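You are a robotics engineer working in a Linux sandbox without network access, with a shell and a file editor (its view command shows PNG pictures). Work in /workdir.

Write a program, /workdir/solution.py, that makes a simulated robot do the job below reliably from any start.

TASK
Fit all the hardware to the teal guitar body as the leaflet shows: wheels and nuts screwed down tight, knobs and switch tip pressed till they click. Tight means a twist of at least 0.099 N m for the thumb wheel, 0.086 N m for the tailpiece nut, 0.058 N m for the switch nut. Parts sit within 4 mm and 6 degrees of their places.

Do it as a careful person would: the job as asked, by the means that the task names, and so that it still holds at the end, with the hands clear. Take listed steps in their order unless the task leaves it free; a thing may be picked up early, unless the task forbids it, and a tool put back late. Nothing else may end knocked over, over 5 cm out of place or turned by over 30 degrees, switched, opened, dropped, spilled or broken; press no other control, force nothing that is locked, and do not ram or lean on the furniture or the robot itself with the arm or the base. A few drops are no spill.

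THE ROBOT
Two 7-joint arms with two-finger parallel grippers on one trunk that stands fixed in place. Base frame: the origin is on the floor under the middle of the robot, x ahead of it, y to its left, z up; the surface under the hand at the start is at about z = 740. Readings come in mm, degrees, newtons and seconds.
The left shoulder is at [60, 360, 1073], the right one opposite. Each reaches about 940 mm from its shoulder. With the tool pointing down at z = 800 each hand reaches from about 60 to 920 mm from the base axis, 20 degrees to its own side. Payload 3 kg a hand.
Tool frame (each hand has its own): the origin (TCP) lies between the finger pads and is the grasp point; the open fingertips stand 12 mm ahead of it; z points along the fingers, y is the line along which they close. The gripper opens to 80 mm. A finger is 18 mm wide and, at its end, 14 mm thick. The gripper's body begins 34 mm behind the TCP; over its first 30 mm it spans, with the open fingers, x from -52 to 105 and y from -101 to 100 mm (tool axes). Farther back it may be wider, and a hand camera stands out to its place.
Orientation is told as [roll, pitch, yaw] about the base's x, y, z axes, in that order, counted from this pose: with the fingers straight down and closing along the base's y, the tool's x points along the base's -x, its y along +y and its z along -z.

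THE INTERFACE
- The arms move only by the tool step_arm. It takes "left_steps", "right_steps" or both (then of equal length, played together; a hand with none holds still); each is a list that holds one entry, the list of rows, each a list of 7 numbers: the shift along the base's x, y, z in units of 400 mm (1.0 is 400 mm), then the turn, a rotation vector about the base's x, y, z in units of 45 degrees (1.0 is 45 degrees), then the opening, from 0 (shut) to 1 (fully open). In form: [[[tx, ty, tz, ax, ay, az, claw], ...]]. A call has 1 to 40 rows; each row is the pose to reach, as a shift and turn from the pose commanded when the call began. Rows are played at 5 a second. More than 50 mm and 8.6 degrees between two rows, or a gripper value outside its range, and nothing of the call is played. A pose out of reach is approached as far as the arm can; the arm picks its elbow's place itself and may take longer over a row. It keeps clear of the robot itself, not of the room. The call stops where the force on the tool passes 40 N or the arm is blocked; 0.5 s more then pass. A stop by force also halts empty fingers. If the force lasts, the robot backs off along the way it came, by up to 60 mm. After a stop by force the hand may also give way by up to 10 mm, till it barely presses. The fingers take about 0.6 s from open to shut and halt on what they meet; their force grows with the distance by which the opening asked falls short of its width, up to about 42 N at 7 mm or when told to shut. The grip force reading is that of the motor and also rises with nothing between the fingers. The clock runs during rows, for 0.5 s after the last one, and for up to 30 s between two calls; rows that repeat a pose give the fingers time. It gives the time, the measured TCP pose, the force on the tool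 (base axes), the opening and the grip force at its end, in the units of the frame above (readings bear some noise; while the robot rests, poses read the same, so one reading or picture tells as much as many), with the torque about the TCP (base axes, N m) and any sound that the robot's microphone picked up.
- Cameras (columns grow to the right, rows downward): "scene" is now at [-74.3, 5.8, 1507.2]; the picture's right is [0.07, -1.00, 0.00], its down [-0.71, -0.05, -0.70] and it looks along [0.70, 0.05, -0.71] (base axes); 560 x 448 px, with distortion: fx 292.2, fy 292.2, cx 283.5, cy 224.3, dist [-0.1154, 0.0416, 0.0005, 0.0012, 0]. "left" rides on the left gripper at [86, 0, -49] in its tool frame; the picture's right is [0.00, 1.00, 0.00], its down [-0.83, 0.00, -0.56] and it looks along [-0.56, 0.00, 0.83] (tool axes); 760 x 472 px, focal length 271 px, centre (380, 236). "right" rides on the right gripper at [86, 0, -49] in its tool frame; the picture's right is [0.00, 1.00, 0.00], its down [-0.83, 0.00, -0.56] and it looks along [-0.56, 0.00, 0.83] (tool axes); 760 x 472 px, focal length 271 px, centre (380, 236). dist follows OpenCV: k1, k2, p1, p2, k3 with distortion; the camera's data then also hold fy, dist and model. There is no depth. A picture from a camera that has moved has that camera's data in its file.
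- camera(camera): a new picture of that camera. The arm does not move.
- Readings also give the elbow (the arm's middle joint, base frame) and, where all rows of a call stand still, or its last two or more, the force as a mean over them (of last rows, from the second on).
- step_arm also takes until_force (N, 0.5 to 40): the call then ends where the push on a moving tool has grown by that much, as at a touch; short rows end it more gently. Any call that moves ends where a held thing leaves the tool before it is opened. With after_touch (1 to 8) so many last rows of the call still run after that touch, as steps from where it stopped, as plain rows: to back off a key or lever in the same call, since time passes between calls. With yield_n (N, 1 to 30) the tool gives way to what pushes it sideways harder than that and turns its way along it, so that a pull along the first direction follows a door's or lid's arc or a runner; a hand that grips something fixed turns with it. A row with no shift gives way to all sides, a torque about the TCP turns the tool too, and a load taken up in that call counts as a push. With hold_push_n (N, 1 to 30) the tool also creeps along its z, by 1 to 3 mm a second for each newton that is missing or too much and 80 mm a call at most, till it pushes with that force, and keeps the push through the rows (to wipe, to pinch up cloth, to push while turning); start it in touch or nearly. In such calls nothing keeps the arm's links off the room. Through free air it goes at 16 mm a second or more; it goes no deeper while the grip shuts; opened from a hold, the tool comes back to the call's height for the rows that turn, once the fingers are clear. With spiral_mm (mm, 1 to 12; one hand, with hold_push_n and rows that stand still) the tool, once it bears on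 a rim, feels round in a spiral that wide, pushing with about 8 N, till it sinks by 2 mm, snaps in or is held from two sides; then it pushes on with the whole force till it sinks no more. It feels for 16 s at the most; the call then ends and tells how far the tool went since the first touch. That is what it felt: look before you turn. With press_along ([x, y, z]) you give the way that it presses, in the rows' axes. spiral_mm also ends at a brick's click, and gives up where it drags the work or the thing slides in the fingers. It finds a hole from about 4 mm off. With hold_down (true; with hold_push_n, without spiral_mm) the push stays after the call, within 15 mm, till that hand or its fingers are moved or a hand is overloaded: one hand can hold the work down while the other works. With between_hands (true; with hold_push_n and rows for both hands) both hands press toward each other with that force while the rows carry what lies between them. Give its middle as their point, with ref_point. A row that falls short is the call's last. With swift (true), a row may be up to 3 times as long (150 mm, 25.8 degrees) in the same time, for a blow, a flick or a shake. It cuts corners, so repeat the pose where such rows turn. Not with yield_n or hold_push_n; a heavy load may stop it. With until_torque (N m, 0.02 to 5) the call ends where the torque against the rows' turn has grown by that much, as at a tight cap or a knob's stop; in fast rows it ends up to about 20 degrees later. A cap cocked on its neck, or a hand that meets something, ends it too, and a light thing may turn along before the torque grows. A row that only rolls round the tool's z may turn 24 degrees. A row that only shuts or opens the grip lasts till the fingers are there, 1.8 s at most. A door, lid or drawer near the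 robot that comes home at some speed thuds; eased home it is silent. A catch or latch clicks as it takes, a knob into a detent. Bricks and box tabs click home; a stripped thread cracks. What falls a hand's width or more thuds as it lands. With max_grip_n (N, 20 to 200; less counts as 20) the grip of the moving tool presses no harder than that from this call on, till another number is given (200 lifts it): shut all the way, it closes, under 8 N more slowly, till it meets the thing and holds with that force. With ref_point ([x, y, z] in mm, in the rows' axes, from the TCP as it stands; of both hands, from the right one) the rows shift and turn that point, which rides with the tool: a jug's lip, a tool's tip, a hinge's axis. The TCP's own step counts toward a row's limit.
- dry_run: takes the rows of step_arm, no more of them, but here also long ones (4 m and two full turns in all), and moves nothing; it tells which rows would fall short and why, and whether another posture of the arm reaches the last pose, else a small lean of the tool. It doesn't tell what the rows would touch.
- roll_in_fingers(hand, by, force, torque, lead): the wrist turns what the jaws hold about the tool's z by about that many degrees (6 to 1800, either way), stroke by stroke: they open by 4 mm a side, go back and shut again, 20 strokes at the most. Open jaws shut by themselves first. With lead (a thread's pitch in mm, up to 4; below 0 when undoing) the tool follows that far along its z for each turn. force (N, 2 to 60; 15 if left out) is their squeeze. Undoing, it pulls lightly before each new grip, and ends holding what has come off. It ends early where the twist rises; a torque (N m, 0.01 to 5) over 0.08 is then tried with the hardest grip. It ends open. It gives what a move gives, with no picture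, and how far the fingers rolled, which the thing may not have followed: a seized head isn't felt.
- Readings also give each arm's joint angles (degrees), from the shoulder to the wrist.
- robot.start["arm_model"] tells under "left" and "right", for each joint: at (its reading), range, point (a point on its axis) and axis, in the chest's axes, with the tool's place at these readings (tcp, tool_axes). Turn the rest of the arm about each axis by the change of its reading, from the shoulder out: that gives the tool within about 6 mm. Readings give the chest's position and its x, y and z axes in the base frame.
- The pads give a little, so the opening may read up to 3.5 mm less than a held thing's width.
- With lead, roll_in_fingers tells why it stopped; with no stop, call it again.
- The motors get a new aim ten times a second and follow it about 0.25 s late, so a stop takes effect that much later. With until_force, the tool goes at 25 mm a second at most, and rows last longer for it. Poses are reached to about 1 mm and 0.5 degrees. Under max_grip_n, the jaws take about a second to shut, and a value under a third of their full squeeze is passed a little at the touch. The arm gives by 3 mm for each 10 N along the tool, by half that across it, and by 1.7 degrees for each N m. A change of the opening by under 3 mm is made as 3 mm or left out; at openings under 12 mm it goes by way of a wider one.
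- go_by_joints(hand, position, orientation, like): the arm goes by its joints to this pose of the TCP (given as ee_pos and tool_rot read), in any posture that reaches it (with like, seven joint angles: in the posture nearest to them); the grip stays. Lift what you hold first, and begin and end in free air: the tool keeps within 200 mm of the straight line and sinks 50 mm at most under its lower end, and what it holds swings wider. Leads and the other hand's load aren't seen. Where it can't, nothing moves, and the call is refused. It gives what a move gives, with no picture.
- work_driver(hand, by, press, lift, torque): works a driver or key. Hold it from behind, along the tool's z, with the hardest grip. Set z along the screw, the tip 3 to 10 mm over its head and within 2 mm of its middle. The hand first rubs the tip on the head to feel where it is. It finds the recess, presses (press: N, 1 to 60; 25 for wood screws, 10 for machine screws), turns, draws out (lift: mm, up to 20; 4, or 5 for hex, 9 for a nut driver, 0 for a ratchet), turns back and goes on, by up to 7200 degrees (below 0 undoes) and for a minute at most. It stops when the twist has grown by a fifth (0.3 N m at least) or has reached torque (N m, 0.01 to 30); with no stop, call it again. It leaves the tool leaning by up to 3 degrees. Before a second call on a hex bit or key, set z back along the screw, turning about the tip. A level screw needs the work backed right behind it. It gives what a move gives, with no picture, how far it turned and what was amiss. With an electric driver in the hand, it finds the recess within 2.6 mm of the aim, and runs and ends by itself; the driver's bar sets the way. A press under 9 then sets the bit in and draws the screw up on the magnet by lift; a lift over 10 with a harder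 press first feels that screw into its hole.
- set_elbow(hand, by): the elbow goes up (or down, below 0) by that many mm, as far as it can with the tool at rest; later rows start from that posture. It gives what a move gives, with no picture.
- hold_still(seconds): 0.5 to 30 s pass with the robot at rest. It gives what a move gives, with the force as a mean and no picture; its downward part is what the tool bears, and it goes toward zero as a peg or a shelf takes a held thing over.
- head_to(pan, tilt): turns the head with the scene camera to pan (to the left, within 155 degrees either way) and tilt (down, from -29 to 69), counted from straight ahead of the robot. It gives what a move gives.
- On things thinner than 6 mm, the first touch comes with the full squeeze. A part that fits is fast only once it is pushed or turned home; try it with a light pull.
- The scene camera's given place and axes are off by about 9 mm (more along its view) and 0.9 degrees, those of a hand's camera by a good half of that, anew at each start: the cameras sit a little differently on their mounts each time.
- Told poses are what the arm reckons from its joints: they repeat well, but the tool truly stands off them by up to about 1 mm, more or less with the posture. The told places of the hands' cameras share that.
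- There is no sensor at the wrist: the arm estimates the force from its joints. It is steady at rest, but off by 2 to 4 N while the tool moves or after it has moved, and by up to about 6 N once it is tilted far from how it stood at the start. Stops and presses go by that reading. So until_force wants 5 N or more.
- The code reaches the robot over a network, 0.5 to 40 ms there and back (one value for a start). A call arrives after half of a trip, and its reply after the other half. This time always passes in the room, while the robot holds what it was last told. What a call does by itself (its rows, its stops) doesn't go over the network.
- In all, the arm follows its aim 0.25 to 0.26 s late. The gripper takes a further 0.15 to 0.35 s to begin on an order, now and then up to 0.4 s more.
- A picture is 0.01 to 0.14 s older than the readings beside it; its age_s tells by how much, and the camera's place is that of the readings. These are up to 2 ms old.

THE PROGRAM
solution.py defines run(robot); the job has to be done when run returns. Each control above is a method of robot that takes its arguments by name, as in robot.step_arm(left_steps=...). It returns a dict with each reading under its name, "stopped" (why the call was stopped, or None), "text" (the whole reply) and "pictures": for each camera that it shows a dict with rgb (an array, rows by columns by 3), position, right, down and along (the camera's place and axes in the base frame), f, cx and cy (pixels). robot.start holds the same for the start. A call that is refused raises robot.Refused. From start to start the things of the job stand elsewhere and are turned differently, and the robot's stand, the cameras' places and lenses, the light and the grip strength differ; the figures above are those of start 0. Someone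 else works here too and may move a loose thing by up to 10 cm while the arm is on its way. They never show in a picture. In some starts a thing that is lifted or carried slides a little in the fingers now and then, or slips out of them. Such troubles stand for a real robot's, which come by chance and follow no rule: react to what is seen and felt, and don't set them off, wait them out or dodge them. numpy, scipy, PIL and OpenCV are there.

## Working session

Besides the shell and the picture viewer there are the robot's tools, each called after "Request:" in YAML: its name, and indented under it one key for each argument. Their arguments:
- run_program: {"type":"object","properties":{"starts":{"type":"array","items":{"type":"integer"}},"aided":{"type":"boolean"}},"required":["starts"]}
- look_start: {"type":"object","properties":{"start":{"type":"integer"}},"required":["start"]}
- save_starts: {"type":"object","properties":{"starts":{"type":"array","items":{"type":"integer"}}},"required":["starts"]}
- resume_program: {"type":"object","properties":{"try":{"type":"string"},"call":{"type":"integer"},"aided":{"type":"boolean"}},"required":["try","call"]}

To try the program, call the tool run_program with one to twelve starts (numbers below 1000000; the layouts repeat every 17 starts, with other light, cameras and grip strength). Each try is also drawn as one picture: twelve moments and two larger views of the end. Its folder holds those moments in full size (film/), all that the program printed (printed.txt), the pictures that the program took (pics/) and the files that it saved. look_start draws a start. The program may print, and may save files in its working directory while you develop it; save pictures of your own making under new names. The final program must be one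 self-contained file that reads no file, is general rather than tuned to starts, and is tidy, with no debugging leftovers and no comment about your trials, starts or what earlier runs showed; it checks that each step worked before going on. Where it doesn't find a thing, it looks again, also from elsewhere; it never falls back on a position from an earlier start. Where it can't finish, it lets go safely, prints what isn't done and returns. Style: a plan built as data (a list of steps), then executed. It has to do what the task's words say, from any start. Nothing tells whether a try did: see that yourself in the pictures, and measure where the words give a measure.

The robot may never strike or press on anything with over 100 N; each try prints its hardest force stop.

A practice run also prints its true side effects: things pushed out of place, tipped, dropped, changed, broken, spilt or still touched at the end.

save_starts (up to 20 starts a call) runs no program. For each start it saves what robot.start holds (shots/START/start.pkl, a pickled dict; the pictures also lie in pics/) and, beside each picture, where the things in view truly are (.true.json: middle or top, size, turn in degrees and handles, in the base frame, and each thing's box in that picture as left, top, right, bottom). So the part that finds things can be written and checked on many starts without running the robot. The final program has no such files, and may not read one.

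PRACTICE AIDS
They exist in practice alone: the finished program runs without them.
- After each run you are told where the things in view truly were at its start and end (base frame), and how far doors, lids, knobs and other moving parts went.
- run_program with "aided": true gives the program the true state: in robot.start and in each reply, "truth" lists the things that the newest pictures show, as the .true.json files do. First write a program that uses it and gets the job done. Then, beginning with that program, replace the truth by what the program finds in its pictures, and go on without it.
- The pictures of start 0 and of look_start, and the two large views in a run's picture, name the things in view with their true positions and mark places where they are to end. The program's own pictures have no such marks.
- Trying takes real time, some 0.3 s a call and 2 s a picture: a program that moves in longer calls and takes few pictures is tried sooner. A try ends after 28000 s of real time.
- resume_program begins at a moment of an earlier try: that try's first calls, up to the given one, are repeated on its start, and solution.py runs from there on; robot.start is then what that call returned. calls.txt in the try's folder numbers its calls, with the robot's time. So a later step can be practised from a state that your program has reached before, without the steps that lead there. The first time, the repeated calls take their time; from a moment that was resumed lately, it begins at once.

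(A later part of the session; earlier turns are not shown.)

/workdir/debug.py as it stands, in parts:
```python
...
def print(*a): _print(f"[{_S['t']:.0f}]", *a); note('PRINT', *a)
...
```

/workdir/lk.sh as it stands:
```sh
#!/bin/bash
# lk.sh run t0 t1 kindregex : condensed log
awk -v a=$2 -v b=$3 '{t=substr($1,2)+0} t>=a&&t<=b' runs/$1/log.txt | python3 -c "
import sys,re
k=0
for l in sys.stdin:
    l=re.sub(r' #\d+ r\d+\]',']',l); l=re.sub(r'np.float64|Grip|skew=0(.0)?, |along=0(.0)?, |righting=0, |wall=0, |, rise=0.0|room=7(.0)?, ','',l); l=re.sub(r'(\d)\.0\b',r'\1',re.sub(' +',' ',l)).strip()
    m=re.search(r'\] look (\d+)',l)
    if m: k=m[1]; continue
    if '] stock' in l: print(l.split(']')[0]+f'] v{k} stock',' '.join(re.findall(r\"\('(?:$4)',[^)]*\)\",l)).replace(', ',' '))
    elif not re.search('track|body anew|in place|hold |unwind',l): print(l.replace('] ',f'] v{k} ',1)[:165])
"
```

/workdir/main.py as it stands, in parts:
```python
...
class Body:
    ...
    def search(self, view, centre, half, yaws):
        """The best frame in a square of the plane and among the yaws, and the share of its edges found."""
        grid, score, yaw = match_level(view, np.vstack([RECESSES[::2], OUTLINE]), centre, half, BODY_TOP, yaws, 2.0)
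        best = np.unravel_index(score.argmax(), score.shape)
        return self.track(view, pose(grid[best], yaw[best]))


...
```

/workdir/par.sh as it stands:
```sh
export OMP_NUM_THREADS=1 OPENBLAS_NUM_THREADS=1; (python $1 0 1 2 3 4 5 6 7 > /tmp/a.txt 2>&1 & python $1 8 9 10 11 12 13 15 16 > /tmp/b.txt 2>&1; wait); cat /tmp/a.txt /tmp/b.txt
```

```bash
cd /workdir; ls runs | grep ^030; for s in 51 53 56 58; do ls runs/030_start$s 2>/dev/null | grep -v "^v\|state" | tr '\n' ' '; tail -3 runs/030_start$s/log.txt 2>/dev/null | cut -c1-200; done; ./lk.sh 030_start55 0 460 'tailpiece'
```

```text
030_start47
030_start48
030_start49
030_start50
030_start51
030_start52
030_start53
030_start54
030_start55
030_start56
030_start57
030_start58
log.txt pics printed.txt solution.py [643 #447 r1055] in place gold pickup 0.95 [  0.1   0.7 -16.2]
[643 #447 r1055] DONE gold pickup
[643 #447 r4153] drag [745.1 355.2 744.1] None
log.txt pics printed.txt solution.py [482 #343 r782] in place gold pickup 0.94 [ -0.1  -0.1 -16.2]
[482 #343 r782] DONE gold pickup
[482 #343 r4135] drag [496.9 422.7 744.4] None
log.txt pics printed.txt solution.py [472 #329 r790] in place gold pickup 0.86 [ -0.8   0.4 -15.5]
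[472 #329 r790] DONE gold pickup
[472 #329 r2595] drag [579.4 404.2 744. ] None
log.txt pics printed.txt solution.py [503 #339 r873] in place gold pickup 0.99 [ -0.9   0.6 -17.3]
[503 #339 r873] DONE gold pickup
[503 #339 r4284] drag [434.2 428.8 744.3] None
[0] v0 cwd /workdir/runs/030_start55
[18] v2 calibrated left [-0.2 5.1 -6.6 -0.2 -0.8 0.1] 0.86 [495.6 10.1 782.3] -83.65
[34] v4 calibrated right [ 0.5 4.1 2.6 0.1 0.3 -0.2] 0.88 [495.9 10.2 782.1] -83.72
[50] v8 room 301.92 [(-506.8333792152589), (589.6666207847411)] [ 688.6 -159.3] -1.36 0.90
[56] v9 stock ('tailpiece' 0 783 162 746 0.9)
[76] v10 stock ('tailpiece' 0 783 162 746 0.9)
[76] v10 way tailpiece [782.9 161.5 746. ] 0 left (turn=270, pitch=-10, skew=-20, rise=0) [633.9 283.2 754.6 30. -10. ]
[98] v11 inspect tailpiece [782.9 161.6 746. ] [-0. 0. -0.] 0.00 [('tailpiece', (0)), ('bridge', 0)]
[104] v13 stock ('tailpiece' 0 808 96 746 0.9)
[104] v13 drag [808.3 96.4 746. ] None
[114] v15 stock ('tailpiece' 0 808 97 746 0.71)
[114] v15 drag [808.3 96.6 746.1] None
[123] v17 stock ('tailpiece' 0 808 97 746 0.57)
[123] v17 drag [808.3 96.6 746.1] None
[133] v19 stock ('tailpiece' 0 808 97 746 0.45)
[133] v19 drag [808.3 96.6 746.1] None
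[143] v21 stock ('tailpiece' 0 808 97 746 0.36)
[150] v23 stock ('tailpiece' 0 808 97 746 0.37)
[158] v25 stock ('tailpiece' 0 808 97 746 0.37)
[168] v27 stock ('tailpiece' 0 808 97 746 0.37)
[179] v29 stock ('tailpiece' 0 808 97 746 0.37)
[196] v31 stock ('tailpiece' 90 553 -169 749 0.47)
[203] v33 stock ('tailpiece' 90 553 -169 749 0.47)
[210] v35 stock ('tailpiece' 90 553 -169 749 0.47)
[220] v37 stock 
[244] v41 stock 
[244] v41 PRINT tailpiece: no tailpiece is in sight; looking again
[276] v45 stock 
[298] v49 stock 
[298] v49 TRUTH [('tailpiece', [808, 97, 746], [-52, 319, -36], 0)]
[306] v51 stock ('tailpiece' 90 464 -163 749 0.58)
[314] v53 stock ('tailpiece' 90 464 -163 749 0.58)
[322] v55 stock ('tailpiece' 90 464 -163 749 0.58)
[330] v57 stock ('tailpiece' 90 464 -163 749 0.58)
[342] v59 stock ('tailpiece' 90 464 -163 749 0.58)
[350] v61 stock ('tailpiece' 90 464 -163 749 0.58)
[358] v63 stock ('tailpiece' 90 464 -163 749 0.58)
[367] v65 stock ('tailpiece' 90 464 -163 749 0.58)
[385] v69 stock ('tailpiece' 90 464 -163 749 0.58)
[385] v69 drag [ 463.7 -163. 748.9] ('right', array([ 461.9, -173.7, 774. , 75. , 0. ]), array([ 457.7, -198.5, 748.9]))
[418] v71 stock ('tailpiece' 90 555 -165 749 0.39)
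[418] v71 drag [ 554.9 -164.7 748.9] ('left', array([ 558.1, -175. , 774. , -75. , 0. ]), array([ 565.5, -199.1, 748.9]))
[456] v73 stock 
[456] v73 PRINT tailpiece: no tailpiece is in sight; looking again
```

```bash
cd /workdir
grep -H "inspect" runs/0{19,2*,30}_start*/log.txt | python3 -c "
import sys,re
for l in sys.stdin:
    m=re.search(r'\] (\d\.\d\d) \[\(',l)
    if m and float(m[1])<0.2: print(l[5:110].replace('/log.txt',''))
" | awk -F: '!s[$1]++' | head -40; ls runs | grep -c "^0\(19\|2\|30\)"; ./par.sh t10.py | grep -c FAIL;  cat /tmp/a.txt /tmp/b.txt | cut -c1-8 | tr '\n' ' '
```

```text
020_start11:[285 #166 r934] inspect tailpiece nut [ 594.2 -239.6  745.3] [-0.1 -1.  -0. ] 0.01 [(
020_start4:[329 #255 r874] inspect black pickup [438.5 320.2 758.4] [ 2.9 -1.8 -0. ] 0.08 [('blac
020_start5:[85 #59 r312] inspect tailpiece [599.5 222.5 746.1] [-2.8  0.2 -0. ] 0.08 [('tailpiece
022_start11:[466 #254 r1534] inspect black pickup [668.4 192.1 800.6] [10.4 -2.3 -0. ] 0.18 [('bl
022_start6:[151 #82 r536] inspect tailpiece nut [ 339.1 -312.4  745.3] [ 0.5 -1.1  0. ] 0.05 [('t
026_start21:[158 #80 r439] inspect tailpiece [635.7 283.6 746. ] [-0.7  1.7 -0. ] 0.08 [('tailpie
026_start28:[1246 #632 r3105] inspect black pickup [647.3 160.4 800.7] [-0.  -0.2  0. ] 0.13 [('b
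027_start30:[1604 #999 r4016] inspect cream knob [ 292.  -366.7  748.1] [ 0.   0.7 -0. ] 0.04 [('
027_start34:[608 #341 r1184] inspect tailpiece nut [ 703.9 -251.5  745.4] [-1.2 -0.4 -0. ] 0.03 [
029_start35:[150 #83 r309] inspect tailpiece [766.5 334.2 745.9] [0.3 0.3 0. ] 0.01 [('tailpiece'
029_start36:[140 #80 r347] inspect bridge [487.2 324.2 744.7] [-0.5 -0.1  0. ] 0.04 [('bridge', n
030_start55:[98 #59 r235] inspect tailpiece [782.9 161.6 746. ] [-0.  0. -0.] 0.00 [('tailpiece',
030_start57:[95 #59 r214] inspect tailpiece [752.9 270.  745.8] [ 0.9 -0.2  0. ] 0.02 [('tailpiec
94
0
0 10 bla 1 10 tai 2 10 bri 3 8 thum 4 8 tail 5 7 thum 6 7 tail 7 7 swit 8 7 thum 9 7  10 10 br 11 9 thu 12 8 tai 13 7 tai 15 8 tai 16 10 th 
```

```bash
cd /workdir; ./lk.sh 030_start57 60 200 'tailpiece'; echo;  ./lk.sh 030_start52 100 420 'switch ring' | cut -c1-150; echo; ./lk.sh 030_start52 1240 1460 'switch nut'; echo; ./lk.sh 030_start50 508 890 'cream knob' | cut -c1-150
```

```text
[74] v10 stock ('tailpiece' 0 752 270 746 0.91)
[74] v10 way tailpiece [752. 270.2 745.8] 0 left (turn=270, pitch=-20, rise=0) None
[95] v11 inspect tailpiece [752.9 270. 745.8] [ 0.9 -0.2 0. ] 0.02 [('tailpiece', (0.01)), ('bridge', 0)]
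[100] v13 stock ('tailpiece' 0 776 216 746 0.9)
[100] v13 way tailpiece [775.6 216.4 746.1] 0 left (turn=270, pitch=-28, along=-15, rise=0) [520.6 218.5 755.9 -60. -28. ]
[109] v14 inspect tailpiece [774.7 217.1 746. ] [-0.9 0.7 -0. ] 0.90 [('tailpiece', 0.9), ('bridge', 0.44)]
[113] v14 took tailpiece [-0.2 -0.7 0.1 -0. 0. ] 17.30
[121] v14 > step_arm stopped in row 18 (left hand): the force on the tool changed by as much as was asked; the commanded pose now lies on the row's line, as far alon
[121] v14 PRINT tailpiece: something lies where a part was to be put down; looking again
[139] v16 stock ('tailpiece' 0 586 429 746 0.89)
[160] v20 stock ('tailpiece' 0 586 429 746 0.89)
[179] v24 stock ('tailpiece' 0 586 429 746 0.89)
[179] v24 TRUTH [('tailpiece', [586, 430, 746], [-490, 97, -37], 0)]
[179] v24 way tailpiece [585.5 428.9 745.7] 0 left (turn=270, pitch=0, rise=0) None
[190] v25 inspect tailpiece [585.2 429.4 745.8] [-0.3 0.5 0.1] 0.94 [('tailpiece', 0.94), ('bridge', 0.43)]
[195] v25 took tailpiece [-0. -0. -0.3 0.1 0. ] 17.30

[105] v0 STAGED switch ring ('at', 82, -33, 8) [625.3 -3.5 835.5 -0.5 0.5]
[105] v0 PRINT staged switch ring
[129] v15 stock ('switch ring' 1 626 -4 781 0.79)
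[166] v19 stock ('switch ring' 1 626 -4 781 0.79)
[166] v19 TRUTH [('switch ring', [625, -4, 780], [82, -33, -2], 47)]
[166] v19 way switch ring [625.8 -4.2 780.5] 0 right (turn=0, pitch=0, along=-6, rise=10) [ 746.6 -209.5 756.6 30. -30. ]
[170] v20 inspect switch ring [625.2 -4.5 780.8] [-0.6 -0.3 0.2] 0.61 [('switch ring', 0.61)]
[174] v20 took switch ring [-0.5 0.4 0.3 0.3 0.2] 0.00
[202] v24 stock ('switch ring' 0 643 -2 767 0.85)
[237] v28 stock ('switch ring' 0 643 -2 767 0.85)
[237] v28 TRUTH [('switch ring', [642, -2, 767], [81, -15, -15], 0)]
[237] v28 drag [642.7 -2.2 767.3] ('right', array([642.7, -2.2, 784.5, 3. , 0. ]), array([657.5, -2.2, 766.2]))
[264] v28 > step_arm stopped in row 5 (right hand): the force on the tool changed by as much as was asked; the commanded pose now lies on the row's li
[265] v28 > step_arm stopped in row 4 (right hand): the force on the tool passed its limit at 40 N (the readings are from after the stop); the command
[289] v32 stock ('switch ring' 0 644 -1 767 0.66)
[289] v32 drag [644.2 -1.3 767.4] ('right', array([644.2, -1.3, 784.6, 2.8, 0. ]), array([657.4, -2.5, 766.5]))
[321] v32 > step_arm stopped in row 5 (right hand): the force on the tool changed by as much as was asked; the commanded pose now lies on the row's li
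[349] v36 stock ('switch ring' 0 650 -1 767 0.81)
[349] v36 drag [649.7 -1.2 767.5] ('right', array([649.7, -1.2, 784.7, 2.8, 0. ]), array([657.3, -2.7, 766.4]))
[382] v36 > step_arm stopped in row 5 (right hand): the force on the tool changed by as much as was asked; the commanded pose now lies on the row's li
[410] v40 stock ('switch ring' 0 654 -1 767 0.63)
[410] v40 drag [653.9 -1.3 767.5] ('right', array([653.9, -1.3, 784.7, 2.8, 0. ]), array([657.2, -2.6, 766.4]))

[1242] v0 STAGED switch nut ('rnd',) [719.3 107.4 838.4 -30. 10. ]
[1242] v0 PRINT staged switch nut
[1257] v155 stock ('switch nut' 1 673 141 788 0.73)
[1300] v159 stock ('switch nut' 1 673 141 788 0.73)
[1300] v159 TRUTH [('switch nut', [672, 141, 787], [-60, 22, 5], 8)]
[1300] v159 way switch nut [672.7 141.3 787.6] 0 left (turn=150, pitch=0, rise=10) [785.2 297.6 754.9 -60. 15.3]
[1306] v160 inspect switch nut [672.5 141.2 787.7] [-0.2 -0.1 0.1] 0.62 [('switch nut', 0.62)]
[1310] v160 took switch nut [-0.4 0.2 -0.5 0. 0. ] 20.10
[1325] v162 stock ('switch nut' 0 785 300 744 0.7)
[1325] v162 way switch nut [785.2 300. 744. ] 0 left (turn=0, pitch=10, rise=0) None
[1334] v163 inspect switch nut [785.2 299.4 744. ] [ 0. -0.6 -0. ] 0.61 [('switch nut', (0.49)), ('thumb wheel', 0), ('tailpiece nut', 0.39), ('cream knob', 0.11), (
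[1338] v163 took switch nut [ 0. -0.1 -0.1 0.1 0.1] 19.80
[1340] v163 PRINT switch nut: no way is clear for the left hand; looking again
[1352] v165 stock ('switch nut' 0 784 300 744 0.7)
[1373] v169 stock ('switch nut' 0 784 300 744 0.7)
[1412] v173 stock ('switch nut' 0 783 300 744 0.67)
[1412] v173 TRUTH [('switch nut', [783, 300, 744], [-213, 141, -38], 0)]
[1412] v173 way switch nut [783.3 300.5 744. ] 0 left (turn=0, pitch=10, rise=0) None
[1421] v174 inspect switch nut [783.5 300.1 744. ] [ 0.2 -0.4 -0. ] 0.64 [('switch nut', (0.51)), ('thumb wheel', 0), ('tailpiece nut', 0.39), ('cream knob', 0.22), 
[1426] v174 took switch nut [-0.6 -0.2 -0.6 0.3 -0.1] 20.10
[1438] v175 lowered True 10.16 [-0.2 0.3 2.2 0.2 0. ] 3.50
[1442] v175 > step_arm the left tool went since the first touch: [-0.2, 0, -2.5] / stopped in row 10 (left hand): it sank and bears again, or is held from two sides;
[1442] v175 spiral 7.65 [-0.5 0.5 -0.3 0.1 0.8] 0.10
[1450] v177 DONE switch nut
[1456] v177 PRINT Not done: tailpiece, thumb wheel, thumb wheel, bridge, tailpiece nut, tailpiece nut, black pickup, gold pickup, pickup ring, pickup ring, switch ri
[1456] v177 real 2707.74

[508] v0 STAGED cream knob ('rnd',) [571.3 -87.3 840.5 15.3 -0.1]
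[508] v0 PRINT staged cream knob
[516] v77 stock ('cream knob' 0 502 -77 775 0.71)
[543] v81 stock ('cream knob' 0 502 -77 775 0.71)
[543] v81 TRUTH [('cream knob', [421, -52, 793], [-32, -96, 10], 0), ('cream knob', [502, -77, 774], [-7, -15, -9], 0)]
[553] v83 which way cream knob 0 [-1, 0.01]
[553] v83 drag [501.7 -77.2 774.7] ('right', array([501.7, -79.3, 798.9, 0.2, 0. ]), array([517.3, -85.9, 766.9]))
[592] v83 > step_arm stopped in row 5 (right hand): the force on the tool changed by as much as was asked; the commanded pose now lies on the row's li
[604] v87 stock ('cream knob' 0 511 -79 775 0.71)
[630] v89 which way cream knob 0 [-1, 0.01]
[630] v89 drag [510.7 -79.4 774.9] ('right', array([510.7, -80.2, 799.1, 0.3, 0. ]), array([517.2, -85.4, 766.8]))
[667] v89 > step_arm stopped in row 5 (right hand): the force on the tool changed by as much as was asked; the commanded pose now lies on the row's li
[680] v93 stock ('cream knob' 0 513 -80 775 0.56)
[700] v95 stock ('cream knob' 0 513 -80 775 0.56)
[706] v97 stock ('cream knob' 0 513 -80 775 0.56)
[715] v99 stock ('cream knob' 0 513 -80 775 0.56)
[724] v101 stock ('cream knob' 0 513 -80 775 0.56)
[737] v103 stock ('cream knob' 0 513 -80 775 0.56)
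[746] v105 stock ('cream knob' 0 513 -80 775 0.56)
[754] v107 stock ('cream knob' 0 513 -80 775 0.56)
[763] v109 stock ('cream knob' 0 513 -80 775 0.56)
[785] v113 stock ('cream knob' 0 513 -80 775 0.56)
[810] v115 which way cream knob 0 [-1, 0.01]
[810] v115 way cream knob [513. -80.1 775. ] 0 right (turn=90, pitch=0, room=4, rise=0) [383.8 149.5 756.3 0. 0. ]
[831] v116 inspect cream knob [513. -80.5 775. ] [ 0. -0.4 0.1] 0.64 [('cream knob', 0.64)]
[835] v116 took cream knob [ 0.7 0. -0.3 0.3 -0.1] 23.60
[857] v118 stock ('cream knob' 0 386 150 748 0.75)
[869] v120 which way cream knob 0 [-1, 0.01]
[869] v120 way cream knob [386.1 149.9 748.2] 0 left (turn=330, pitch=0, rise=0) None
[876] v121 inspect cream knob [385.4 150.1 748.2] [-0.7 0.2 -0. ] 0.80 [('cream knob', 0.8), ('thumb wheel', 0.09), ('tailpiece nut', 0), ('switch nut
[881] v121 took cream knob [ 0.5 0.4 0. 0.1 -0.2] 23.60
[887] v121 STAGED cream knob ('rnd',) [ 449.9 -116.4 840.6 -29.9 0.2]
[887] v121 PRINT staged cream knob
```

```bash
cd /workdir; wc -l src/*.py; nproc
```

```text
    16 src/00_head.py
   197 src/10_geometry.py
   197 src/20_model.py
   135 src/30_view.py
   184 src/40_find.py
   250 src/45_parts.py
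    42 src/47_room.py
   155 src/50_arm.py
   350 src/60_bench.py
   564 src/70_job.py
  2090 total
2
```

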